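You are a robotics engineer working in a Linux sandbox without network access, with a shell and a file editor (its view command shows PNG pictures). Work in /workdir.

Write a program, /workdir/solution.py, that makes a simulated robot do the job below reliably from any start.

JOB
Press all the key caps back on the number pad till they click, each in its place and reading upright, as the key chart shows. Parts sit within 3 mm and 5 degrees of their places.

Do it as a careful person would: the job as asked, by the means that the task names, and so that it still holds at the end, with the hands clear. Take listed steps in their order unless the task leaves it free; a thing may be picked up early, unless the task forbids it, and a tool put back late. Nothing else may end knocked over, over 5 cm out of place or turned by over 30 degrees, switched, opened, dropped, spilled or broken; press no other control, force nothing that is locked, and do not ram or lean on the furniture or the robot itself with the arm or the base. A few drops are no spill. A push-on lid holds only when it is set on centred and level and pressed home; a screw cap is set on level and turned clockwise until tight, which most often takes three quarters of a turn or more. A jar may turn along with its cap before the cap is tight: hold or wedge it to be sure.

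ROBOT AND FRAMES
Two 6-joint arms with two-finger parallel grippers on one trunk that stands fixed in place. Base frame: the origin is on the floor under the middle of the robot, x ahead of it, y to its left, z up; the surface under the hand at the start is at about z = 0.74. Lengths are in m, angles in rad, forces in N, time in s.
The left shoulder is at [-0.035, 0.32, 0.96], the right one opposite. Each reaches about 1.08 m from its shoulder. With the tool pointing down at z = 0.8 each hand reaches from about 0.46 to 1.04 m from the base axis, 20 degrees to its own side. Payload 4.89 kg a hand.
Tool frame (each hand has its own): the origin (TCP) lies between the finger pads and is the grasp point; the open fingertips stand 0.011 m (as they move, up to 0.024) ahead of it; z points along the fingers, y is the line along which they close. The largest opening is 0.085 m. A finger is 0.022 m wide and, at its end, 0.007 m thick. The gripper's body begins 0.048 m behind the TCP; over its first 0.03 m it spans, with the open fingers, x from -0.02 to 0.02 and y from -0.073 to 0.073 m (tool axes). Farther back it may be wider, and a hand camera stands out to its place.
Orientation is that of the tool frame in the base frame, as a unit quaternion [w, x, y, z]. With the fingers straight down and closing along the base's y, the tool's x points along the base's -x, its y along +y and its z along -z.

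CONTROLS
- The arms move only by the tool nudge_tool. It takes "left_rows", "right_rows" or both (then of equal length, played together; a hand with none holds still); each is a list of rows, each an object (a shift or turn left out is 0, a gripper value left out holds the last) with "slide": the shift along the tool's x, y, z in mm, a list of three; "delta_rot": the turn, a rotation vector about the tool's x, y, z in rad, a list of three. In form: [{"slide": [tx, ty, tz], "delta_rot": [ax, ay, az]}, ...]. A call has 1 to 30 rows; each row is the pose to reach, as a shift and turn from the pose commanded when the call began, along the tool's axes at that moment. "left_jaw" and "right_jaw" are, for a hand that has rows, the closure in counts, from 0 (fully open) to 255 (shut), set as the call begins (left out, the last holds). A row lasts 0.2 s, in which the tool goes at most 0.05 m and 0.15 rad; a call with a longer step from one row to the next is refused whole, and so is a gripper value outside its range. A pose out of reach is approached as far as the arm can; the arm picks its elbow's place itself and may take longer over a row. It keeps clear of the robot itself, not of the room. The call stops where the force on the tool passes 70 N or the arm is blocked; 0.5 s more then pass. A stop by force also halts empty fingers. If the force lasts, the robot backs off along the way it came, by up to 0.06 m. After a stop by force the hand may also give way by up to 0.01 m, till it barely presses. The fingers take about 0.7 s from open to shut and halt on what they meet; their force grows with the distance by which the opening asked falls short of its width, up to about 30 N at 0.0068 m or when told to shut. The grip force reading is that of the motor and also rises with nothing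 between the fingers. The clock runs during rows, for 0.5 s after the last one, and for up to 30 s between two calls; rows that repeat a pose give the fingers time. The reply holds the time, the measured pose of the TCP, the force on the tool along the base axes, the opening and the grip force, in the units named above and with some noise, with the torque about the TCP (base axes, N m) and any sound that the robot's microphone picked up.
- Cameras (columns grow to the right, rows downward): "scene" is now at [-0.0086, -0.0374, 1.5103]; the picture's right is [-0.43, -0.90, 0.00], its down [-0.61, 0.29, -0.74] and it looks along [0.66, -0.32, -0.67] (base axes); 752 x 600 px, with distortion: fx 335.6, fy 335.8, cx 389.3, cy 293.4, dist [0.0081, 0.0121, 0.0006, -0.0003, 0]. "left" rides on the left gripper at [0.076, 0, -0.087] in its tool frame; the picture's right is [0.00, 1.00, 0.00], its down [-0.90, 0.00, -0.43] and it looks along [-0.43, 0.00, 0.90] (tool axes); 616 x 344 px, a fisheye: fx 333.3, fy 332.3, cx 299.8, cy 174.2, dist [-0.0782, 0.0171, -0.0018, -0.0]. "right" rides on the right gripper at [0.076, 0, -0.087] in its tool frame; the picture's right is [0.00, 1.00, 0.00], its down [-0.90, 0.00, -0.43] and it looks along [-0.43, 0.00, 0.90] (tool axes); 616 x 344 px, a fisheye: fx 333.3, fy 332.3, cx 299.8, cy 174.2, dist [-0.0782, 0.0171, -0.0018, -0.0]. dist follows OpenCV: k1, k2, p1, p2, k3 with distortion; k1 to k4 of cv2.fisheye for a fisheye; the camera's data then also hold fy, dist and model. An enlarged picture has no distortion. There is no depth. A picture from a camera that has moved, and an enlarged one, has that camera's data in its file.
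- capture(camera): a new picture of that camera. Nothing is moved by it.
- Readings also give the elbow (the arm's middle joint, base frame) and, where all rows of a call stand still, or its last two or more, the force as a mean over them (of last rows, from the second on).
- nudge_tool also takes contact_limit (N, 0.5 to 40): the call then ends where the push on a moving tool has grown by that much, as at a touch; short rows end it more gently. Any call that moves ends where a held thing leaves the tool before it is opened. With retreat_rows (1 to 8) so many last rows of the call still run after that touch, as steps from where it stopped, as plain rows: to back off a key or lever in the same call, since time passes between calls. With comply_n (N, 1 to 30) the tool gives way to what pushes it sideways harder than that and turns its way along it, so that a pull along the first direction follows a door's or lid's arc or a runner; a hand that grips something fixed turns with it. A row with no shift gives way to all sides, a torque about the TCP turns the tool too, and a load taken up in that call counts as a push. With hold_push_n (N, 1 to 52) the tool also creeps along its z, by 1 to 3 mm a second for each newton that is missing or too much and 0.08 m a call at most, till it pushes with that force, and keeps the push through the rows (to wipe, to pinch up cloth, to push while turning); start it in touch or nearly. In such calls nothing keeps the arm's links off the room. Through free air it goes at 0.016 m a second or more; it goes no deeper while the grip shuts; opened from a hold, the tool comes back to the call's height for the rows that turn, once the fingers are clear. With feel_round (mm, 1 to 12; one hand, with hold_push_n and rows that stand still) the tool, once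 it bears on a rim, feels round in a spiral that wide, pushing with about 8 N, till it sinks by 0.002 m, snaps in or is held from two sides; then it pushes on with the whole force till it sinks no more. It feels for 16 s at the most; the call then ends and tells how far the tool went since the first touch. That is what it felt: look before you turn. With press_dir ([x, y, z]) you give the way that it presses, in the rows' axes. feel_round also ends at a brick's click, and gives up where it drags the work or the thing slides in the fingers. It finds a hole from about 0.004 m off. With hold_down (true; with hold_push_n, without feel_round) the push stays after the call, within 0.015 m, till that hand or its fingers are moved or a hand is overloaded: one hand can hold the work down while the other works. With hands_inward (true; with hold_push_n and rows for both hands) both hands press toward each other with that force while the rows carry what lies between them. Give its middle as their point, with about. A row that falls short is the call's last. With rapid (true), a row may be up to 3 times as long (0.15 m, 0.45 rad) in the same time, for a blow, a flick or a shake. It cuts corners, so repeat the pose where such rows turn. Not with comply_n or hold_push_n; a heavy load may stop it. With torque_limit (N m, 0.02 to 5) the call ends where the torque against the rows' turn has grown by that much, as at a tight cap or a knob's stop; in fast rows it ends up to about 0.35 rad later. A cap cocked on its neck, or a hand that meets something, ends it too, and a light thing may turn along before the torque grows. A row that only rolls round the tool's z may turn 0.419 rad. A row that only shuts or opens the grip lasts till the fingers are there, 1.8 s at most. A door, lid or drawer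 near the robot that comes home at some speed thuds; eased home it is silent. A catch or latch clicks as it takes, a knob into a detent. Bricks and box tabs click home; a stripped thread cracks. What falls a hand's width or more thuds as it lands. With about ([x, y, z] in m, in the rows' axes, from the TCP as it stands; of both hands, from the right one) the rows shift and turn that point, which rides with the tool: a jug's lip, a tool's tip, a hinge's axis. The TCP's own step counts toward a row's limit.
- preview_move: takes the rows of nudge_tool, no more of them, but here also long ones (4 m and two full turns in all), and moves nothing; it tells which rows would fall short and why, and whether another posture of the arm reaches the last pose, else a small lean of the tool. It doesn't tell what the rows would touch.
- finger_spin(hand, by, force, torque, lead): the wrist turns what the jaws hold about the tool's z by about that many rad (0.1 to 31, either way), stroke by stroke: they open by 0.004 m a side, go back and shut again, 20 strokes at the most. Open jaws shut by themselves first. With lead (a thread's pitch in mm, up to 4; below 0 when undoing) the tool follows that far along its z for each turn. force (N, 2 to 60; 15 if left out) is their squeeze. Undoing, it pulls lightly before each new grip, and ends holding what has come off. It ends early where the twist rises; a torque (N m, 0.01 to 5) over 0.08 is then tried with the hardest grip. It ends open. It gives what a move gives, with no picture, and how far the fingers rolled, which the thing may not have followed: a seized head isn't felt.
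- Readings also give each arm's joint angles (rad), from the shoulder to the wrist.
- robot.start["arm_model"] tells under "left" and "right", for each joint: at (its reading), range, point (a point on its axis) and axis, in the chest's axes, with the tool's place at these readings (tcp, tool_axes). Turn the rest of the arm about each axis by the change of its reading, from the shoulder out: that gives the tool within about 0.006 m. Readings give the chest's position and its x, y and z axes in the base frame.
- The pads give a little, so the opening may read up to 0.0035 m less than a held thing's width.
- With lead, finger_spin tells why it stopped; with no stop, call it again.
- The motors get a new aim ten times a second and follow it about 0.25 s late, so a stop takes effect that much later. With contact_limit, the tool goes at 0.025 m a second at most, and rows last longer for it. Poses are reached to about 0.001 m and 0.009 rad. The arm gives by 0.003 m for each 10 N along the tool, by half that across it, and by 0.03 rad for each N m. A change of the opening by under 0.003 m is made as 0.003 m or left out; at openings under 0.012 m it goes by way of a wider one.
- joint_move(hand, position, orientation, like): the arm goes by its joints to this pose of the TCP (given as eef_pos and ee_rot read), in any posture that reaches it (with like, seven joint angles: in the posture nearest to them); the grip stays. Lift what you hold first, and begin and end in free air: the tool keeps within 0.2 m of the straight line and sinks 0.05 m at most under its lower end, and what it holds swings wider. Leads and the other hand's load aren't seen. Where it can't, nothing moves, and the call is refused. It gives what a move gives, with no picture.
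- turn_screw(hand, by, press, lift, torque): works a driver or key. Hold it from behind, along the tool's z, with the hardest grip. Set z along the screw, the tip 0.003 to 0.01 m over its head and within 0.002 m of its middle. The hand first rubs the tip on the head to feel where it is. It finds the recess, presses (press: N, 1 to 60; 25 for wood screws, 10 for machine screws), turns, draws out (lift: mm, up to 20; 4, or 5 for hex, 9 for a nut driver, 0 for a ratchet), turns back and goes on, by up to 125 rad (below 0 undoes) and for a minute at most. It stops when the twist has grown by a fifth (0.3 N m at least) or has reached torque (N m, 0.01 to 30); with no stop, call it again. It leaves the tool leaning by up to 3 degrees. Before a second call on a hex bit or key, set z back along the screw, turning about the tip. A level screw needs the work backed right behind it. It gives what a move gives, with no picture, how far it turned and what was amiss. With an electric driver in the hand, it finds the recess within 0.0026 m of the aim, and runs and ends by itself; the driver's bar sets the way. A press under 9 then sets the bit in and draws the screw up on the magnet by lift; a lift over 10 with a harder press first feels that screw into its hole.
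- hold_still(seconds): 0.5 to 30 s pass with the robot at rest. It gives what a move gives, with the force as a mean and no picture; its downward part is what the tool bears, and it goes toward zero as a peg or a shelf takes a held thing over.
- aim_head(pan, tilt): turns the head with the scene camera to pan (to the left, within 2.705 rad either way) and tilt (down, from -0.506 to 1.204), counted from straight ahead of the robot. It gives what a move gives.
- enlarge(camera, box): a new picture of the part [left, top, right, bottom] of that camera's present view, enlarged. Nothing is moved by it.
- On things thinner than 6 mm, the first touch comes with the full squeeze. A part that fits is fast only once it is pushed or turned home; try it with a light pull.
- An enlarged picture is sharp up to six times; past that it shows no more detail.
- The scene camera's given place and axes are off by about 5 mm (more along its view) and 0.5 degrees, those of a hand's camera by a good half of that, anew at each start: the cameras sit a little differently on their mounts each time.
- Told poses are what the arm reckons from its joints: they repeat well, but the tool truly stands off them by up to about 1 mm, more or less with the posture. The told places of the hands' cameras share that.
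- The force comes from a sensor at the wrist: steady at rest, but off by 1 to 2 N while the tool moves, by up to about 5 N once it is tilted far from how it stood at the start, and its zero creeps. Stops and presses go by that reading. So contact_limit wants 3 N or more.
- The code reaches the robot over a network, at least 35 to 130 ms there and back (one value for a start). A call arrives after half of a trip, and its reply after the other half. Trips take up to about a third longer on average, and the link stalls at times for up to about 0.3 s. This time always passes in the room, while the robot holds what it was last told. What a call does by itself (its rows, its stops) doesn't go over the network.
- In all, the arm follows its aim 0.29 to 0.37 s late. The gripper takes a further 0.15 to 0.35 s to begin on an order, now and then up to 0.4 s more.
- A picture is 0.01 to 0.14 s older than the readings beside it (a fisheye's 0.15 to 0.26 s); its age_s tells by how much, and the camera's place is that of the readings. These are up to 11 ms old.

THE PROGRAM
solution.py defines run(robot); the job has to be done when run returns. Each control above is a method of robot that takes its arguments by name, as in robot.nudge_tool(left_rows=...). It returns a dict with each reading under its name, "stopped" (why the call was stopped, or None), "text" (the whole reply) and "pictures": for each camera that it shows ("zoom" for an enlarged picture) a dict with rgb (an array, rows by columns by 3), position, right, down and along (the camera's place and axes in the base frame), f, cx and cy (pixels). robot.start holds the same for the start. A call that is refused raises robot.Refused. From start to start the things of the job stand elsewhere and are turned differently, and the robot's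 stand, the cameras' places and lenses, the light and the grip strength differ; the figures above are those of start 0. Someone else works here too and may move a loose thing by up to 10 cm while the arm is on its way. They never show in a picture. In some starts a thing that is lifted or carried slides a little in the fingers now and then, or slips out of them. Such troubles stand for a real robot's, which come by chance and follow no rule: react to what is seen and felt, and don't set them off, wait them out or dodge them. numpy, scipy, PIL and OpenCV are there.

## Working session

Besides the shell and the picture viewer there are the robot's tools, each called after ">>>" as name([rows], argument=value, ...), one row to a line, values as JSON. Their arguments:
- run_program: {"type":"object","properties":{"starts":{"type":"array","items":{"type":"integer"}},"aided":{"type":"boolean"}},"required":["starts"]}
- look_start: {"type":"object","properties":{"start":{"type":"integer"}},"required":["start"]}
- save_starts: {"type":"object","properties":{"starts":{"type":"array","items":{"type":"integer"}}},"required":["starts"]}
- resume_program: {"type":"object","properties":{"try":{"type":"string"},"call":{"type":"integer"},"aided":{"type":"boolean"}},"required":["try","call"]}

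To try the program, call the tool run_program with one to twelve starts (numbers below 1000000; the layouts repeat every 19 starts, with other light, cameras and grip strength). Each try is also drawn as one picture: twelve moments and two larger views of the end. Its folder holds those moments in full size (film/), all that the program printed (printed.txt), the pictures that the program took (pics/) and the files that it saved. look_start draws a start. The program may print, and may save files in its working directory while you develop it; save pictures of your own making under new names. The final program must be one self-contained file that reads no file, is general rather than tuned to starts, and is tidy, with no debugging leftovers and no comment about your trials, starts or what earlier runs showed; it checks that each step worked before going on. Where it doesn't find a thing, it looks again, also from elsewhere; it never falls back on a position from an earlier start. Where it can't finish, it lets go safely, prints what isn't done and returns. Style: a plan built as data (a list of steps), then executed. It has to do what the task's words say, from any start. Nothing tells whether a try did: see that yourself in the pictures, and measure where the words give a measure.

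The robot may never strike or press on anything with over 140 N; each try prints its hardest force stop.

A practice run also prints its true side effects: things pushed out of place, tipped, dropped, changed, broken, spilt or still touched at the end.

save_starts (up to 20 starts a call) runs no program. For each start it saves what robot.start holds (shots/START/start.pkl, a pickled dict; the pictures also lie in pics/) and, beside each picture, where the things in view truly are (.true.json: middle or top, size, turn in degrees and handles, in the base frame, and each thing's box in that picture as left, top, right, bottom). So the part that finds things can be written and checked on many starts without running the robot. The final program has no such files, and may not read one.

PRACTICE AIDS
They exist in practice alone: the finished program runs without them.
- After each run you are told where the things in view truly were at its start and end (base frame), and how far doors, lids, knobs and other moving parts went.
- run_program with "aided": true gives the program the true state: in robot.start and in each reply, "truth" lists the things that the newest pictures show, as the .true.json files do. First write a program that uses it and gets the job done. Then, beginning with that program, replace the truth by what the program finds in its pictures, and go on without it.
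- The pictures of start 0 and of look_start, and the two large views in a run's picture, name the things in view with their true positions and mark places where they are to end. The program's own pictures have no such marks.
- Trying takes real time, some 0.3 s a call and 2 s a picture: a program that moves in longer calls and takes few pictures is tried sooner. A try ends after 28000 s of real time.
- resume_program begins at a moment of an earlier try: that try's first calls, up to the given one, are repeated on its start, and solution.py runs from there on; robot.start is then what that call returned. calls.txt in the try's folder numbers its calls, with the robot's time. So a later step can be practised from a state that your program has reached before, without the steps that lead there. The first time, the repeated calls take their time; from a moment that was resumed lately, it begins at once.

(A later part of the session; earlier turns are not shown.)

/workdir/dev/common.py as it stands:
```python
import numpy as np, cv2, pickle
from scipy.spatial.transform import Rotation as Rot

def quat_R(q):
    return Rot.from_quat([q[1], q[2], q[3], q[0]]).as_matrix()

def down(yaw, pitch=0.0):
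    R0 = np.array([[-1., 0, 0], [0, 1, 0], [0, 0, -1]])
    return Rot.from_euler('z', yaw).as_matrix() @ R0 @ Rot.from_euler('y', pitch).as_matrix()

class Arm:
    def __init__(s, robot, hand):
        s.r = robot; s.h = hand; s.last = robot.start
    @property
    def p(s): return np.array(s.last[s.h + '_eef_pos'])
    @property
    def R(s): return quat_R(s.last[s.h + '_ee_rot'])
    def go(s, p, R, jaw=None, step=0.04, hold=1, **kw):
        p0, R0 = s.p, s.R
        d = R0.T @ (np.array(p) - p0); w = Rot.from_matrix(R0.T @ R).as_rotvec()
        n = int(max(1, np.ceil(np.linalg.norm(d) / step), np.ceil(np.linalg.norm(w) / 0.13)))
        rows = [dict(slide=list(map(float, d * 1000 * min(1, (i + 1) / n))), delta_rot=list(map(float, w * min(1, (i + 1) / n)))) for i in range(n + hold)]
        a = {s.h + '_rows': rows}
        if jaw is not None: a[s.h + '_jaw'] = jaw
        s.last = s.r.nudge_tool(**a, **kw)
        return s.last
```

>>> run_program(starts=[0], aided=true)

```text
start 0: the program ran to its end; ended at 10 s after 14 calls; force stops 0; side effects: none; picture: runs/003_start0/film.png
truly, at the start (base frame, m): num lock key cap middle [0.556, -0.338, 0.746], turned -63.0 degrees; slash key cap middle [0.879, -0.495, 0.746], turned 97.0 degrees; star key cap middle [0.653, -0.357, 0.746], turned 89.0 degrees; minus key cap middle [0.861, -0.625, 0.746], turned 57.0 degrees; seven key cap middle [0.672, -0.583, 0.746], turned -103.0 degrees; eight key cap middle [0.701, -0.524, 0.746], turned -4.0 degrees; nine key cap middle [0.643, -0.204, 0.746], turned -15.0 degrees; plus key cap middle [0.83, -0.533, 0.746], turned -36.0 degrees; four key cap middle [0.742, -0.525, 0.746], turned 69.0 degrees; five key cap middle [0.756,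 -0.646, 0.746], turned -46.0 degrees; six key cap middle [0.715, -0.569, 0.746], turned 161.0 degrees; one key cap middle [0.615, -0.371, 0.746], turned -175.0 degrees; two key cap middle [0.791, -0.339, 0.746], turned 150.0 degrees; three key cap middle [0.717, -0.268, 0.746], turned 120.0 degrees; enter key cap middle [0.873, -0.355, 0.746], turned -28.0 degrees; zero key cap middle [0.719, -0.352, 0.746], turned 156.0 degrees
truly, at the end (base frame, m): num lock key cap middle [0.556, -0.338, 0.746], turned -63.0 degrees; star key cap middle [0.653, -0.357, 0.746], turned 89.0 degrees; minus key cap middle [0.861, -0.625, 0.746], turned 57.0 degrees; seven key cap middle [0.672, -0.583, 0.746], turned -103.0 degrees; eight key cap middle [0.701, -0.524, 0.746], turned -4.0 degrees; nine key cap middle [0.643, -0.204, 0.746], turned -15.0 degrees; plus key cap middle [0.83, -0.533, 0.746], turned -36.0 degrees; four key cap middle [0.742, -0.525, 0.746], turned 69.0 degrees; five key cap middle [0.756, -0.646, 0.746], turned -46.0 degrees; six key cap middle [0.715, -0.569, 0.746], turned 161.0 degrees; one key cap middle [0.615, -0.371, 0.746], turned -175.0 degrees; two key cap middle [0.791, -0.339, 0.746], turned 150.0 degrees; three key cap middle [0.717, -0.268, 0.746], turned 120.0 degrees; enter key cap middle [0.873, -0.355, 0.746], turned -28.0 degrees; zero key cap middle [0.719, -0.352, 0.746], turned 156.0 degrees; dot key cap middle [0.585, -0.411, 0.746], turned 59.0 degrees
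w: [0.1159, 0.357, 1.3768]
right_eef_pos: [0.7794, -0.4399, 0.7999]
right_ee_rot: [-0.002, 0.003, 1.0, 0.001]
right_ft_force: [0.1, -0.1, 0.3]
right_ft_torque: [0.01, 0.03, 0.01]
right_finger_gap: 0.085
right_gripper_force: 0.0
right_joint angles: [-0.215, 0.75, 0.0, 1.442, 2.187, 1.571, -0.208]
right_elbow: [0.345, -0.475, 1.2712]
right joints allow a turn about the tool's z of: [3.142, -2.793]
chest position: [0.0002, 0.0001, 0.9598]
chest axes: [[1.0, 0.0, 0.0], [0.0, 1.0, 0.0], [0.0, 0.0, 1.0]]
head pan, tilt: [-0.45, 0.74]
clock: 7.9
left_eef_pos: [0.3813, -0.0727, 1.0808]
left_ee_rot: [0.0, -0.001, 1.0, -0.001]
left_ft_force: [0.2, -0.2, 0.4]
left_ft_torque: [0.03, 0.02, 0.0]
left_finger_gap: 0.085
left_gripper_force: 0.0
left_joint angles: [0.763, 0.199, 0.0, 1.51, 1.71, 1.571, 0.764]
left_elbow: [0.1159, 0.357, 1.3768]
right_eef_pos: [0.7301, -0.3552, 0.8003]
right_ee_rot: [0.002, -0.001, 1.0, -0.001]
right_ft_force: [0.3, -0.5, 0.0]
right_ft_torque: [0.09, 0.04, 0.02]
right_finger_gap: 0.085
right_gripper_force: 0.1
right_joint angles: [-0.103, 0.66, 0.0, 1.616, 2.278, 1.573, -0.105]
right_elbow: [0.3201, -0.44, 1.2961]
right joints allow a turn about the tool's z of: [3.142, -2.967]
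chest position: [0.0002, 0.0001, 0.9598]
chest axes: [[1.0, 0.0, 0.0], [0.0, 1.0, 0.0001], [0.0, -0.0001, 1.0]]
head pan, tilt: [-0.45, 0.74]
{'position': array([ 0.654 , -0.3544,  0.8866]), 'right': array([-4.e-04,  1.e+00, -2.e-03]), 'down': array([0.902 , 0.0012, 0.4317]), 'along': array([ 0.4317, -0.0015, -0.902 ]), 'f': 2006.9, 'cx': 306.5, 'cy': 334.3, 'age_s': 0.204, 'rgb': (616, 616, 3)}
clock: 10.0
left_eef_pos: [0.3813, -0.0727, 1.0808]
left_ee_rot: [0.0, -0.001, 1.0, -0.001]
left_ft_force: [0.4, -0.1, 0.5]
left_mean force: [0.17, -0.09, 0.43]
left_ft_torque: [0.02, 0.05, 0.0]
left_finger_gap: 0.085
left_gripper_force: 0.1
left_joint angles: [0.763, 0.199, 0.0, 1.51, 1.71, 1.571, 0.764]
left_elbow: [0.1159, 0.357, 1.3768]
right_eef_pos: [0.7303, -0.3554, 0.7997]
right_ee_rot: [-0.002, -0.001, 1.0, 0.001]
right_ft_force: [0.2, -0.4, 0.2]
right_mean force: [0.28, -0.35, 0.06]
right_ft_torque: [0.07, 0.03, 0.01]
right_finger_gap: 0.0
right_gripper_force: 23.8
right_joint angles: [-0.105, 0.663, 0.0, 1.609, 2.269, 1.569, -0.106]
right_elbow: [0.3209, -0.44, 1.2949]
right joints allow a turn about the tool's z of: [3.142, -2.967]
chest position: [0.0002, 0.0001, 0.9598]
chest axes: [[1.0, 0.0, 0.0], [0.0, 1.0, 0.0], [0.0, 0.0, 1.0]]
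head pan, tilt: [-0.45, 0.74]
```

```bash
cd /workdir; ls -R runs/003_start0; cat runs/003_start0/calls.txt; grep -v -E "^(left_|chest|head|right_elbow|right_ft|right_joint)" runs/003_start0/printed.txt | cut -c1-400
```

```text
runs/003_start0:
calls.txt
film
film.png
pics
printed.txt
shots.pkl
solution.py

runs/003_start0/film:
00_0s.png
01_0s.png
02_0s.png
03_6s.png
04_6s.png
05_6s.png
06_6s.png
07_6s.png
08_6s.png
09_10s.png
10_10s.png
11_10s.png

runs/003_start0/pics:
000_left.json
000_left.png
000_right.json
000_right.png
000_scene.json
000_scene.png
001_zoom.json
001_zoom.png
004_right.json
004_right.png
005_zoom.json
005_zoom.png
006_zoom.json
006_zoom.png
009_right.json
009_right.png
010_zoom.json
010_zoom.png
012_right.json
012_right.png
013_zoom.json
013_zoom.png
015_right.json
015_right.png
1 0.1 s enlarge
2 3.0 s nudge_tool
3 4.6 s nudge_tool
4 4.6 s capture
5 4.7 s enlarge
6 4.9 s enlarge
7 6.2 s nudge_tool
8 6.3 s capture
9 6.4 s enlarge
10 7.9 s nudge_tool
11 8.0 s capture
12 8.1 s enlarge
13 10.0 s nudge_tool
14 10.1 s capture
4.61 times; it has an f, cx and cy of its own 0.768470287322998
{'position': array([-0.0086, -0.0374,  1.5103]), 'right': array([-0.4349, -0.9005,  0.    ]), 'down': array([-0.6077,  0.2935, -0.7379]), 'along': array([ 0.6644, -0.3209, -0.6749]), 'f': 1548.7, 'cx': 510.8, 'cy': 614.6, 'age_s': 0.022, 'rgb': (599, 752, 3)}
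clock: 3.0
right_eef_pos: [0.7594, -0.4403, 0.9491]
right_ee_rot: [0.0, -0.001, 1.0, -0.001]
right_finger_gap: 0.085
right_gripper_force: 0.0
right joints allow a turn about the tool's z of: [3.142, -2.793]
clock: 4.6
right_eef_pos: [0.7603, -0.44, 0.8606]
right_ee_rot: [0.0, -0.001, 1.0, -0.001]
right_finger_gap: 0.085
right_gripper_force: 0.1
right joints allow a turn about the tool's z of: [3.142, -2.793]
taken 2.880253553390503
2.84 times; it has an f, cx and cy of its own 3.5967767238616943
{'position': array([ 0.6844, -0.4392,  0.9469]), 'right': array([-8.0e-04,  1.0e+00, -2.5e-03]), 'down': array([0.903 , 0.0018, 0.4296]), 'along': array([ 0.4296, -0.0019, -0.903 ]), 'f': 945.0, 'cx': 307.2, 'cy': 321.7, 'age_s': 0.229, 'rgb': (616, 616, 3)}
{'position': array([ 0.6844, -0.4392,  0.9469]), 'right': array([-8.0e-04,  1.0e+00, -2.5e-03]), 'down': array([0.903 , 0.0018, 0.4297]), 'along': array([ 0.4297, -0.0019, -0.903 ]), 'f': 143.6, 'cx': 307.8, 'cy': 307.8, 'age_s': 0.227, 'rgb': (616, 616, 3)}
clock: 6.2
right_eef_pos: [0.7794, -0.4399, 0.7999]
right_ee_rot: [-0.002, 0.003, 1.0, 0.001]
right_finger_gap: 0.085
right_gripper_force: 0.0
right joints allow a turn about the tool's z of: [3.142, -2.793]
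clock: 7.9
right_eef_pos: [0.7301, -0.3552, 0.8003]
right_ee_rot: [0.002, -0.001, 1.0, -0.001]
right_finger_gap: 0.085
right_gripper_force: 0.1
right joints allow a turn about the tool's z of: [3.142, -2.967]
{'position': array([ 0.654 , -0.3544,  0.8866]), 'right': array([-4.e-04,  1.e+00, -2.e-03]), 'down': array([0.902 , 0.0012, 0.4317]), 'along': array([ 0.4317, -0.0015, -0.902 ]), 'f': 2006.9, 'cx': 306.5, 'cy': 334.3, 'age_s': 0.204, 'rgb': (616, 616, 3)}
clock: 10.0
right_eef_pos: [0.7303, -0.3554, 0.7997]
right_ee_rot: [-0.002, -0.001, 1.0, 0.001]
right_mean force: [0.28, -0.35, 0.06]
right_finger_gap: 0.0
right_gripper_force: 23.8
right joints allow a turn about the tool's z of: [3.142, -2.967]
```

View /workdir/runs/003_start0/pics/001_zoom.png

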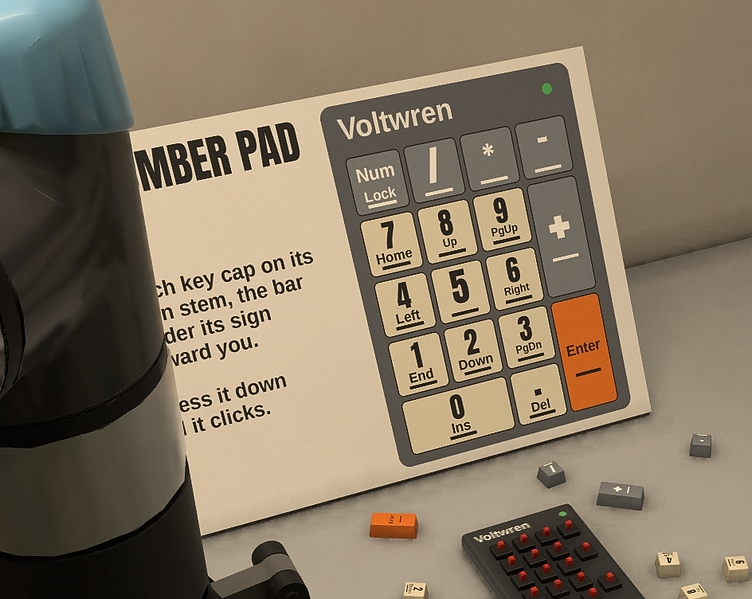

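```bash
cd /workdir/runs/003_start0/pics; python3 -c "
import cv2, numpy as np
r=lambda n: cv2.imread(n+'.png')
a=np.vstack([np.hstack([r('004_right'),r('009_right'),r('012_right')]),np.hstack([r('005_zoom'),r('010_zoom'),r('013_zoom')])])
cv2.imwrite('/tmp/a.png',a)
cv2.imwrite('/tmp/b.png',np.hstack([r('006_zoom'),np.vstack([r('015_right'),np.zeros((272,616,3),np.uint8)])]))
"
```

```text
(no output)
```

View /tmp/a.png

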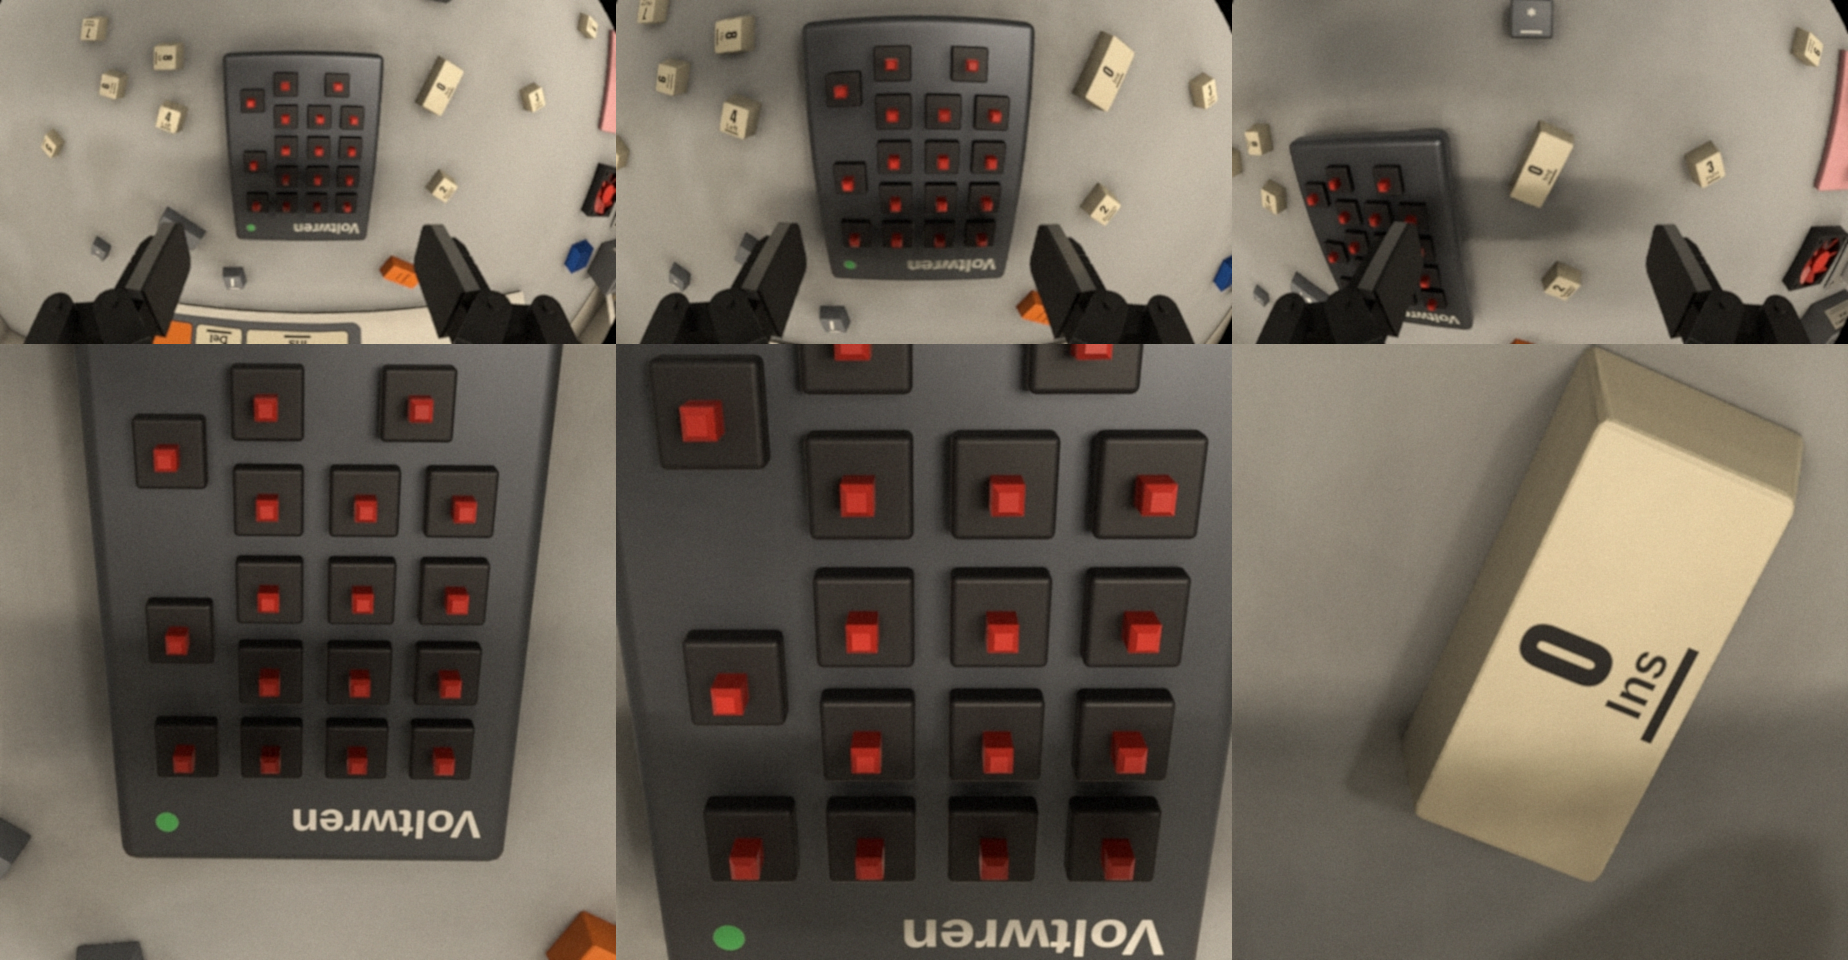

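View /tmp/b.png

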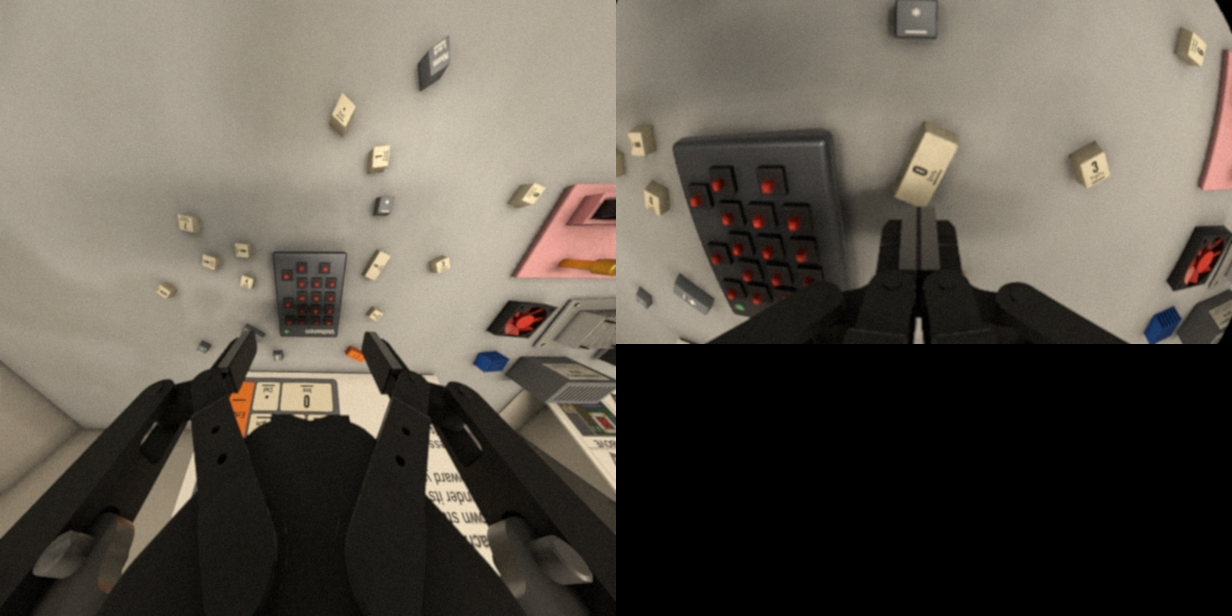

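```bash
cd /workdir
cat dev/common.py > solution.py; cat >> solution.py <<'EOF'

def aim(robot, A, P, half=0.05):
    p, R = A.p, A.R
    c = p + R @ [0.076, 0, -0.087]
    Rc = R @ np.array([[0, 1, 0], [-0.903, 0, -0.43], [-0.43, 0, 0.903]]).T
    q = Rc.T @ (np.array(P) - c)
    d = np.linalg.norm(q)
    cam = robot.start['pictures']['right']
    th = np.arctan2(np.hypot(q[0], q[1]), q[2]); k = cam['dist']
    td = th * (1 + k[0] * th**2 + k[1] * th**4)
    u = cam['cx'] + cam['f'] * td * q[0] / np.hypot(q[0], q[1]); v = cam['cy'] + cam['fy'] * td * q[1] / np.hypot(q[0], q[1])
    h = cam['f'] * half / d
    box = [int(max(0, u - h)), int(max(0, v - h)), int(min(616, u + h)), int(min(344, v + h))]
    r = robot.enlarge(camera='right', box=box)
    r['box'] = box
    return r

def run(robot):
    A = Arm(robot, 'right')
    shots = []
    P = np.array([0.764, -0.438, 0.76])
    A.go([0.76, -0.44, 0.95], down(0))
    for yaw, z, pitch in [(0, 0.90, 0), (0, 0.84, 0), (1.5, 0.84, 0), (1.5, 0.81, 0), (0.7, 0.81, 0), (0, 0.81, 0), (-0.7, 0.81, 0), (-1.5, 0.81, 0), (-1.5, 0.86, 0), (-2.6, 0.86, 0), (-1.5, 0.86, 0), (0, 0.84, 0.45), (0, 0.83, -0.5)]:
        R = down(yaw, pitch)
        al = R @ [-0.43, 0, 0.903]
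        c0 = np.array([0, 0, z]) + R @ [0.076, 0, -0.087]
        t = (P[2] - c0[2]) / al[2]
        hit = c0 + t * al
        A.go([P[0] - hit[0], P[1] - hit[1], z], R, hold=2)
        shots.append(aim(robot, A, P, 0.055))
    C = np.array([0.717, -0.268, 0.746])
    A.go([0.72, -0.27, 0.88], down(0))
    for yaw, z, pitch in [(0, 0.80, 0), (1.0, 0.80, 0), (-1.0, 0.80, 0), (0.52, 0.80, 0), (0.52, 0.79, -0.7)]:
        R = down(yaw, pitch)
        al = R @ [-0.43, 0, 0.903]
        c0 = np.array([0, 0, z]) + R @ [0.076, 0, -0.087]
        t = (C[2] - c0[2]) / al[2]
        hit = c0 + t * al
        A.go([C[0] - hit[0], C[1] - hit[1], z], R, hold=2)
        shots.append(aim(robot, A, C, 0.02))
    A.go([0.55, -0.50, 0.85], down(0))
    for jaw in (100, 150, 180, 200, 210, 220, 255):
        r = A.go([0.55, -0.50, 0.85], down(0), jaw=jaw, hold=5); print(jaw, r['right_finger_gap'], r['right_gripper_force'])
    for jaw in (255, 210, 180):
        A.go([0.55, -0.50, 0.775], down(0), jaw=jaw, hold=5)
        r = A.go([0.55, -0.50, 0.755], down(0), step=0.001, contact_limit=4); print(jaw, r['stopped'], r['right_eef_pos'], r['right_ft_force'])
        r = robot.hold_still(seconds=0.5); A.last = r; print(r['right_eef_pos'], r['right_ft_force'])
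        A.go([0.55, -0.50, 0.775], down(0))
    print(r['text'])
    pickle.dump(shots, open('shots.pkl', 'wb'))
EOF
```

```text
(no output)
```

>>> run_program(starts=[0], aided=true)

```text
start 0: the program ran to its end; ended at 92 s after 58 calls; force stops 0; side effects: none; picture: runs/004_start0/film.png
truly, at the start (base frame, m): num lock key cap middle [0.556, -0.338, 0.746], turned -63.0 degrees; slash key cap middle [0.879, -0.495, 0.746], turned 97.0 degrees; star key cap middle [0.653, -0.357, 0.746], turned 89.0 degrees; minus key cap middle [0.861, -0.625, 0.746], turned 57.0 degrees; seven key cap middle [0.672, -0.583, 0.746], turned -103.0 degrees; eight key cap middle [0.701, -0.524, 0.746], turned -4.0 degrees; nine key cap middle [0.643, -0.204, 0.746], turned -15.0 degrees; plus key cap middle [0.83, -0.533, 0.746], turned -36.0 degrees; four key cap middle [0.742, -0.525, 0.746], turned 69.0 degrees; five key cap middle [0.756, -0.646, 0.746], turned -46.0 degrees; six key cap middle [0.715, -0.569, 0.746], turned 161.0 degrees; one key cap middle [0.615, -0.371, 0.746], turned -175.0 degrees; two key cap middle [0.791, -0.339, 0.746], turned 150.0 degrees; three key cap middle [0.717, -0.268, 0.746], turned 120.0 degrees; enter key cap middle [0.873, -0.355, 0.746], turned -28.0 degrees; zero key cap middle [0.719, -0.352, 0.746], turned 156.0 degrees
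truly, at the end (base frame, m): num lock key cap middle [0.556, -0.338, 0.746], turned -63.0 degrees; slash key cap middle [0.879, -0.495, 0.746], turned 97.0 degrees; star key cap middle [0.653, -0.357, 0.746], turned 89.0 degrees; minus key cap middle [0.861, -0.625, 0.746], turned 57.0 degrees; seven key cap middle [0.672, -0.583, 0.746], turned -103.0 degrees; eight key cap middle [0.701, -0.524, 0.746], turned -4.0 degrees; nine key cap middle [0.643, -0.204, 0.746], turned -15.0 degrees; plus key cap middle [0.83, -0.533, 0.746], turned -36.0 degrees; four key cap middle [0.742, -0.525, 0.746], turned 69.0 degrees; five key cap middle [0.756, -0.646, 0.746], turned -46.0 degrees; six key cap middle [0.715, -0.569, 0.746], turned 161.0 degrees; one key cap middle [0.615, -0.371, 0.746], turned -175.0 degrees; two key cap middle [0.791, -0.339, 0.746], turned 150.0 degrees; three key cap middle [0.717, -0.268, 0.746], turned 120.0 degrees; enter key cap middle [0.873, -0.355, 0.746], turned -28.0 degrees; zero key cap middle [0.719, -0.352, 0.746], turned 156.0 degrees
100 0.0523 0.1
150 0.0351 0.1
180 0.0254 0.0
200 0.0183 0.1
210 0.0152 0.0
220 0.0113 0.1
255 0.0 22.2
255 stopped in row 15 (right hand): the force on the tool changed by as much as was asked; the commanded pose now lies on the row's line, as far along as the tool got [0.5502, -0.4998, 0.7635] [-0.1, 0.1, 0.6]
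[0.5502, -0.4998, 0.7635] [-0.2, 0.1, 0.5]
210 stopped in row 14 (right hand): the force on the tool changed by as much as was asked; the commanded pose now lies on the row's line, as far along as the tool got [0.5496, -0.5002, 0.7641] [-0.2, 0.1, 0.8]
[0.5496, -0.5001, 0.7641] [-0.3, 0.1, 0.6]
180 stopped in row 14 (right hand): the force on the tool changed by as much as was asked; the commanded pose now lies on the row's line, as far along as the tool got [0.5504, -0.4993, 0.7637] [0.0, -0.1, 0.8]
[0.5504, -0.4994, 0.7637] [0.1, -0.2, 0.3]
clock: 90.4
left_eef_pos: [0.3812, -0.073, 1.0808]
left_ee_rot: [0.0, -0.001, 1.0, -0.001]
left_ft_force: [0.1, 0.1, -0.2]
left_mean force: [0.07, 0.17, -0.05]
left_ft_torque: [-0.01, 0.02, 0.0]
left_finger_gap: 0.085
left_gripper_force: 0.0
left_joint angles: [0.763, 0.199, 0.0, 1.51, 1.71, 1.571, 0.764]
left_elbow: [0.1159, 0.357, 1.3768]
right_eef_pos: [0.5504, -0.4994, 0.7637]
right_ee_rot: [0.0, 0.001, 1.0, 0.001]
right_ft_force: [0.1, -0.2, 0.3]
right_mean force: [0.02, -0.1, 0.53]
right_ft_torque: [0.04, 0.0, 0.02]
right_finger_gap: 0.025
right_gripper_force: 0.0
right_joint angles: [-0.435, 0.44, 0.0, 2.175, 2.615, 1.569, -0.433]
right_elbow: [0.2271, -0.4899, 1.344]
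chest position: [0.0002, 0.0001, 0.9598]
chest axes: [[1.0, 0.0, 0.0], [0.0, 1.0, 0.0], [0.0, 0.0, 1.0]]
head pan, tilt: [-0.45, 0.74]
```

```bash
cd /workdir; python3 -c "
import cv2, numpy as np, pickle
S=pickle.load(open('runs/004_start0/shots.pkl','rb'))
ims=[s['pictures']['zoom']['rgb'][:,:,::-1] for s in S]
print([i.shape for i in ims])
sel=[1,5,12,11,16,17]
a=[ims[i] for i in sel]
cv2.imwrite('/tmp/a.png',np.vstack([np.hstack(a[:3]),np.hstack(a[3:])]))
"
```

```text
[(616, 616, 3), (616, 616, 3), (616, 616, 3), (616, 616, 3), (616, 616, 3), (616, 616, 3), (616, 616, 3), (616, 616, 3), (616, 616, 3), (616, 616, 3), (616, 616, 3), (616, 616, 3), (616, 616, 3), (616, 616, 3), (616, 616, 3), (616, 616, 3), (616, 616, 3), (616, 616, 3)]
```

View /tmp/a.png

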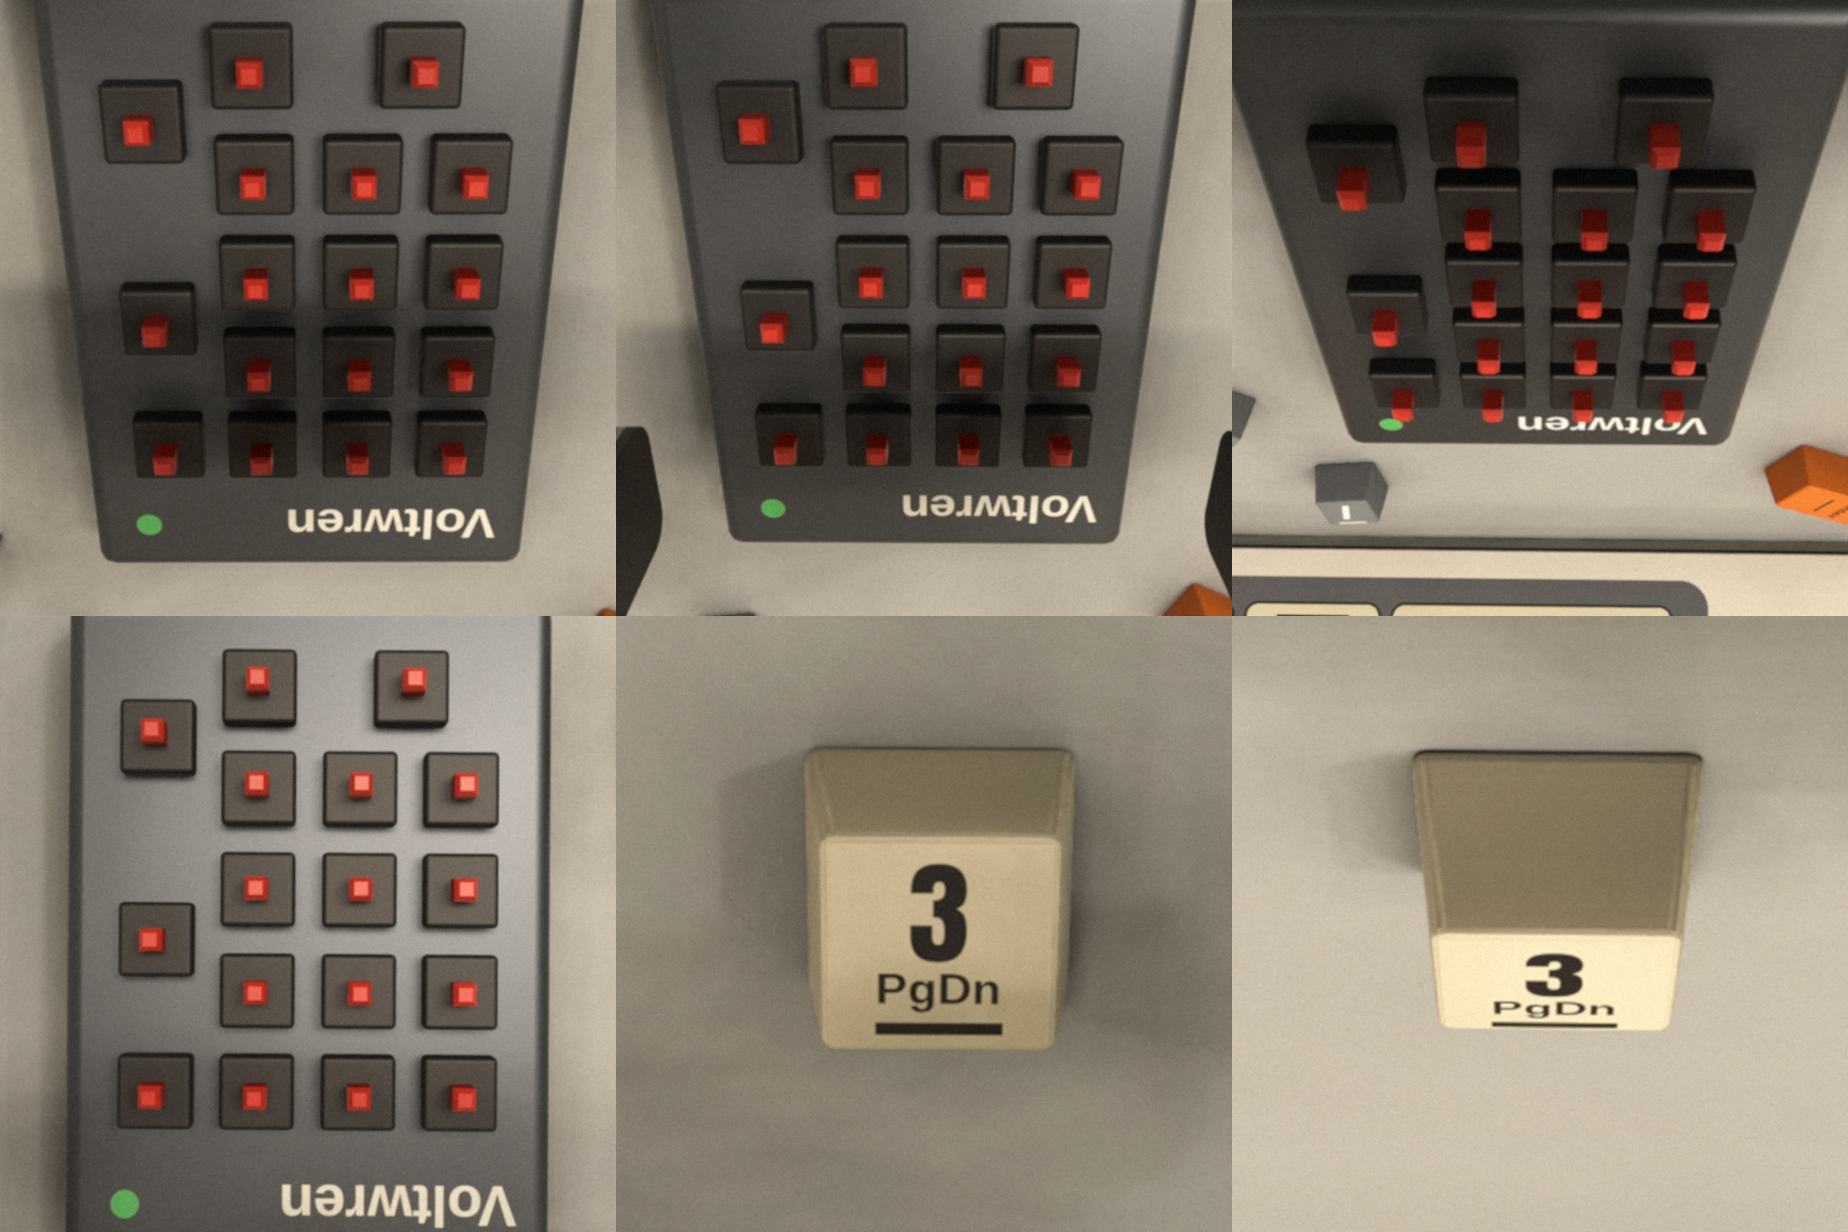

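```bash
cd /workdir; cat > dev/fit1.py <<'EOF'
import sys; sys.path.insert(0,'dev')
from common import *
from scipy.optimize import least_squares
S=pickle.load(open('runs/004_start0/shots.pkl','rb'))
# pad frame: u to the right as read, v away from reader
cells=[(0,0),(1,0),(2,0),(3,0),(0,1),(1,1),(2,1),(3,1.5),(0,2),(1,2),(2,2),(0,3),(1,3),(2,3),(3,3.5),(0.5,4),(2,4)]
G=np.array([((2-r),(1.5-c)) for c,r in cells])  # x ahead, y left
def red(rgb):
    f=cv2.GaussianBlur(rgb.astype(np.float32),(0,0),1.0)
    return (f[...,0]-f[...,1:].max(-1))
obs=[]
for s in S[:13]:
    z=s['pictures']['zoom']; rgb=z['rgb']
    f=cv2.GaussianBlur(rgb.astype(np.float32),(0,0),1.0)
    d=red(rgb)
    m=((d>18)&(f[...,0]>1.8*f[...,1])).astype(np.uint8)
    n,l,st,ce=cv2.connectedComponentsWithStats(m)
    pts=[]
    for i in range(1,n):
        if st[i,4]<80 or st[i,4]>3000 or st[i,0]==0 or st[i,1]==0 or st[i,0]+st[i,2]>=616 or st[i,1]+st[i,3]>=616: continue
        pts.append((*ce[i],st[i,4]))
    obs.append((z,np.array(pts),np.array(s['right_eef_pos']),quat_R(s['right_ee_rot'])))
    Rc=np.array([z['right'],z['down'],z['along']]).T
    R=quat_R(s['right_ee_rot'])
    print(len(pts), np.round(R.T@(z['position']-s['right_eef_pos']),4), np.round(Rot.from_matrix(R.T@Rc).as_rotvec(),4), z['f'],z['cx'],z['cy'],s['box'])
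def proj(z,P,x):
    Rc=np.array([z['right'],z['down'],z['along']]).T
    U,_,Vt=np.linalg.svd(Rc); Rc=U@Vt
    c=z['position']+Rc@x[:3]; Rc=Rc@Rot.from_rotvec(x[3:6]).as_matrix()
    q=(P-c)@Rc
    return np.c_[z['cx']+z['f']*q[:,0]/q[:,2], z['cy']+z['f']*q[:,1]/q[:,2]], q[:,2]
def stems(x):
    c,s=np.cos(x[9]),np.sin(x[9])
    g=G*x[10]
    return np.c_[x[6]+c*g[:,0]-s*g[:,1], x[7]+s*g[:,0]+c*g[:,1], np.full(17,x[8])]
def res(x,out=False):
    r=[];P=stems(x)
    for z,pts,_,_ in obs:
        uv,d=proj(z,P,x)
        D=np.linalg.norm(pts[:,None,:2]-uv[None],axis=2); j=D.argmin(1)
        e=(pts[:,:2]-uv[j])*d[j,None]/z['f']*1000
        if out: print(np.round(e.mean(0),3),np.round(e.std(0),3), np.round(np.sqrt(pts[:,2]*(d[j]/z['f']*1000)**2).min(),2))
        r.append(e.ravel())
    return np.concatenate(r)
x=np.array([0,0,0,0,0,0,0.7665,-0.438,0.76,-0.02,0.019])
for i in range(2):
    x=least_squares(res,x,loss='soft_l1',f_scale=0.3,x_scale=0.001).x
print(np.round(x,5)); res(x,True)
np.save('/tmp/x.npy',x)
EOF
python3 dev/fit1.py
```

```text
Traceback (most recent call last):
  File "/workdir/dev/fit1.py", line 22, in <module>
    obs.append((z,np.array(pts),np.array(s['right_eef_pos']),quat_R(s['right_ee_rot'])))
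                                         ~^^^^^^^^^^^^^^^^^
KeyError: 'right_eef_pos'
```

```bash
cd /workdir; sed -i "s/obs.append((z,np.array(pts),.*/obs.append((z,np.array(pts),0,0))/; /R=quat_R(s/d; s/print(len(pts), np.round.*/print(len(pts), z['f'],z['cx'],z['cy'],s['box'])/" dev/fit1.py; python3 dev/fit1.py; python3 -c "
import pickle
S=pickle.load(open('runs/003_start0/shots.pkl','rb'))
print(S['a'].keys(), S['b'].keys()); print(S['a']['text']); print(S['b']['text']); print(S['b']['truth'])"
```

```text
17 1346.5 306.9 313.2 [227, 100, 373, 246]
17 954.2 312.3 311.9 [199, 74, 398, 272]
17 956.8 310.4 308.5 [200, 75, 398, 273]
17 750.6 310.2 308.3 [178, 53, 420, 295]
17 750.9 307.2 308.5 [179, 53, 421, 295]
17 750.6 310.2 308.3 [178, 53, 420, 295]
17 753.8 311.7 307.0 [178, 54, 419, 295]
17 752.6 310.2 312.7 [178, 52, 420, 293]
17 1087.4 312.7 310.3 [210, 85, 387, 262]
17 1088.2 308.8 310.5 [211, 85, 388, 262]
17 1081.4 309.0 312.4 [211, 84, 388, 262]
17 990.5 314.0 308.7 [202, 78, 394, 270]
17 968.9 308.9 311.9 [202, 75, 397, 271]
[-7.8000e-04 -4.0000e-05  5.6800e-03 -7.4200e-03 -3.8100e-03 -3.3000e-03
  7.5835e-01 -4.3959e-01  7.6240e-01 -3.9600e-03  1.9150e-02]
[ 0.111 -0.235] [0.037 0.037] 4.98
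[0.169 0.235] [0.053 0.087] 5.02
[-0.264 -0.138] [0.051 0.036] 4.94
[-0.046 -0.148] [0.061 0.083] 4.94
[0.017 0.257] [0.029 0.047] 4.62
[ 0.415 -0.104] [0.075 0.061] 4.97
[-0.106 -0.076] [0.032 0.025] 5.05
[ 0.035 -0.078] [0.09  0.034] 5.14
[-0.082  0.085] [0.041 0.024] 5.16
[0.02  0.217] [0.076 0.043] 5.14
[0.046 0.081] [0.051 0.024] 5.17
[ 0.091 -0.011] [0.067 0.068] 4.14
[-0.553 -0.029] [0.043 0.157] 5.42
dict_keys(['stopped', 'text', 'taken', 'truth', 'pictures']) dict_keys(['stopped', 'text', '2.84 times; it has an f, cx and cy of its own', 'truth', 'pictures'])
taken
2.84 times; it has an f, cx and cy of its own
[{'name': 'num lock key cap', 'centre': [0.556, -0.338, 0.746], 'size': [0.018, 0.018, 0.012], 'yaw': -63.0, 'tilt': 0, 'foot_top_z': [0.74, 0.752]}, {'name': 'slash key cap', 'centre': [0.879, -0.495, 0.746], 'size': [0.018, 0.018, 0.012], 'yaw': 97.0, 'tilt': 0, 'foot_top_z': [0.74, 0.752]}, {'name': 'star key cap', 'centre': [0.653, -0.357, 0.746], 'size': [0.018, 0.018, 0.012], 'yaw': 89.0, 'tilt': 0, 'foot_top_z': [0.74, 0.752]}, {'name': 'minus key cap', 'centre': [0.861, -0.625, 0.746], 'size': [0.018, 0.018, 0.012], 'yaw': 57.0, 'tilt': 0, 'foot_top_z': [0.74, 0.752]}, {'name': 'seven key cap', 'centre': [0.672, -0.583, 0.746], 'size': [0.018, 0.018, 0.012], 'yaw': -103.0, 'tilt': 0, 'foot_top_z': [0.74, 0.752]}, {'name': 'eight key cap', 'centre': [0.701, -0.524, 0.746], 'size': [0.018, 0.018, 0.012], 'yaw': -4.0, 'tilt': 0, 'foot_top_z': [0.74, 0.752]}, {'name': 'nine key cap', 'centre': [0.643, -0.204, 0.746], 'size': [0.018, 0.018, 0.012], 'yaw': -15.0, 'tilt': 0, 'foot_top_z': [0.74, 0.752]}, {'name': 'plus key cap', 'centre': [0.83, -0.533, 0.746], 'size': [0.018, 0.037, 0.012], 'yaw': -36.0, 'tilt': 0, 'foot_top_z': [0.74, 0.752]}, {'name': 'four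 key cap', 'centre': [0.742, -0.525, 0.746], 'size': [0.018, 0.018, 0.012], 'yaw': 69.0, 'tilt': 0, 'foot_top_z': [0.74, 0.752]}, {'name': 'five key cap', 'centre': [0.756, -0.646, 0.746], 'size': [0.018, 0.018, 0.012], 'yaw': -46.0, 'tilt': 0, 'foot_top_z': [0.74, 0.752]}, {'name': 'six key cap', 'centre': [0.715, -0.569, 0.746], 'size': [0.018, 0.018, 0.012], 'yaw': 161.0, 'tilt': 0, 'foot_top_z': [0.74, 0.752]}, {'name': 'one key cap', 'centre': [0.615, -0.371, 0.746], 'size': [0.018, 0.018, 0.012], 'yaw': -175.0, 'tilt': 0, 'foot_top_z': [0.74, 0.752]}, {'name': 'two key cap', 'centre': [0.791, -0.339, 0.746], 'size': [0.018, 0.018, 0.012], 'yaw': 150.0, 'tilt': 0, 'foot_top_z': [0.74, 0.752]}, {'name': 'three key cap', 'centre': [0.717, -0.268, 0.746], 'size': [0.018, 0.018, 0.012], 'yaw': 120.0, 'tilt': 0, 'foot_top_z': [0.74, 0.752]}, {'name': 'enter key cap', 'centre': [0.873, -0.355, 0.746], 'size': [0.018, 0.037, 0.012], 'yaw': -28.0, 'tilt': 0, 'foot_top_z': [0.74, 0.752]}, {'name': 'zero key cap', 'centre': [0.719, -0.352, 0.746], 'size': [0.037, 0.018, 0.012], 'yaw': 156.0, 'tilt': 0, 'foot_top_z': [0.74, 0.752]}]
```

```bash
cd /workdir; cat >> dev/common.py <<'EOF'

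def aim(robot, A, P, half=0.05):
    p, R = A.p, A.R
    c = p + R @ [0.076, 0, -0.087]
    Rc = R @ np.array([[0, 1, 0], [-0.903, 0, -0.43], [-0.43, 0, 0.903]]).T
    q = Rc.T @ (np.array(P) - c)
    d = np.linalg.norm(q)
    cam = robot.start['pictures'].get(A.h) or dict(cx=299.8, cy=174.2, f=333.3, fy=332.3, dist=[-0.0782, 0.0171])
    th = np.arctan2(np.hypot(q[0], q[1]), q[2]); k = cam['dist']
    td = th * (1 + k[0] * th**2 + k[1] * th**4)
    u = cam['cx'] + cam['f'] * td * q[0] / np.hypot(q[0], q[1]); v = cam['cy'] + cam['fy'] * td * q[1] / np.hypot(q[0], q[1])
    h = cam['f'] * half / d
    box = [int(max(0, u - h)), int(max(0, v - h)), int(min(616, u + h)), int(min(344, v + h))]
    r = robot.enlarge(camera=A.h, box=box)
    r['box'] = box; r['p'] = p; r['R'] = R
    return r

def rep(tag, r):
    extra = [l for l in r['text'].split('\n') if not l.startswith(('left', 'right', 'clock', 'chest', 'head'))]
    print(tag, r['clock'], r['right_eef_pos'], r['right_ee_rot'], r['right_ft_force'], r['right_ft_torque'], r['right_finger_gap'], r['right_gripper_force'], extra)
EOF
cat dev/common.py > solution.py; cat >> solution.py <<'EOF'

def tru(r, name):
    print([t for t in r['truth'] if t['name'].startswith(name)])

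def run(robot):
    A = Arm(robot, 'right')
    shots = []
    pad = np.array([0.75835, -0.43959]); pit = 0.01912
    C = np.array([0.672, -0.583]); yaw = np.radians(-13)
    A.go([*C, 0.90], down(yaw), jaw=175)
    A.go([*C, 0.79], down(yaw), hold=2)
    rep('low', A.go([*C, 0.7717], down(yaw), hold=2))
    shots.append(aim(robot, A, [*C, 0.748], 0.022))
    rep('shut', A.go([*C, 0.7717], down(yaw), jaw=255, hold=4))
    shots.append(aim(robot, A, [*C, 0.748], 0.022))
    rep('up', A.go([*C, 0.81], down(yaw)))
    shots.append(aim(robot, A, [*C, 0.786], 0.022))
    T = pad + [pit, 1.5 * pit]
    rep('over', A.go([*T, 0.81], down(0)))
    rep('over', A.go([*T, 0.80], down(0), hold=2))
    shots.append(aim(robot, A, [*T, 0.77], 0.025))
    z = 0.80
    for i in range(30):
        r = robot.nudge_tool(right_rows=[dict(slide=[0, 0, 1.0])] * 2); A.last = r
        rep('dn%d' % i, r)
        if r['right_ft_force'][2] > 25: break
    shots.append(aim(robot, A, [*T, 0.765], 0.025))
    r = robot.nudge_tool(right_rows=[dict(slide=[0, 0, -6.0])] * 2, right_jaw=190); A.last = r; rep('open', r)
    rep('up', A.go([*T, 0.81], down(0), hold=2))
    shots.append(aim(robot, A, [*T, 0.765], 0.025)); tru(shots[-1], 'seven')
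    rep('shut', A.go([*T, 0.81], down(0), jaw=255, hold=4))
    for nm, Q in [('cap', T), ('stem', pad + [-pit, -0.5 * pit]), ('plate', pad + [-2.9 * pit, 0])]:
        A.go([*Q, 0.81], down(0)); A.go([*Q, 0.803], down(0))
        rep(nm, A.go([*Q, 0.775], down(0), step=0.001, contact_limit=4, hold=0))
        A.go([*Q, 0.81], down(0))
    pickle.dump(shots, open('shots.pkl', 'wb'))
EOF
```

```text
(no output)
```

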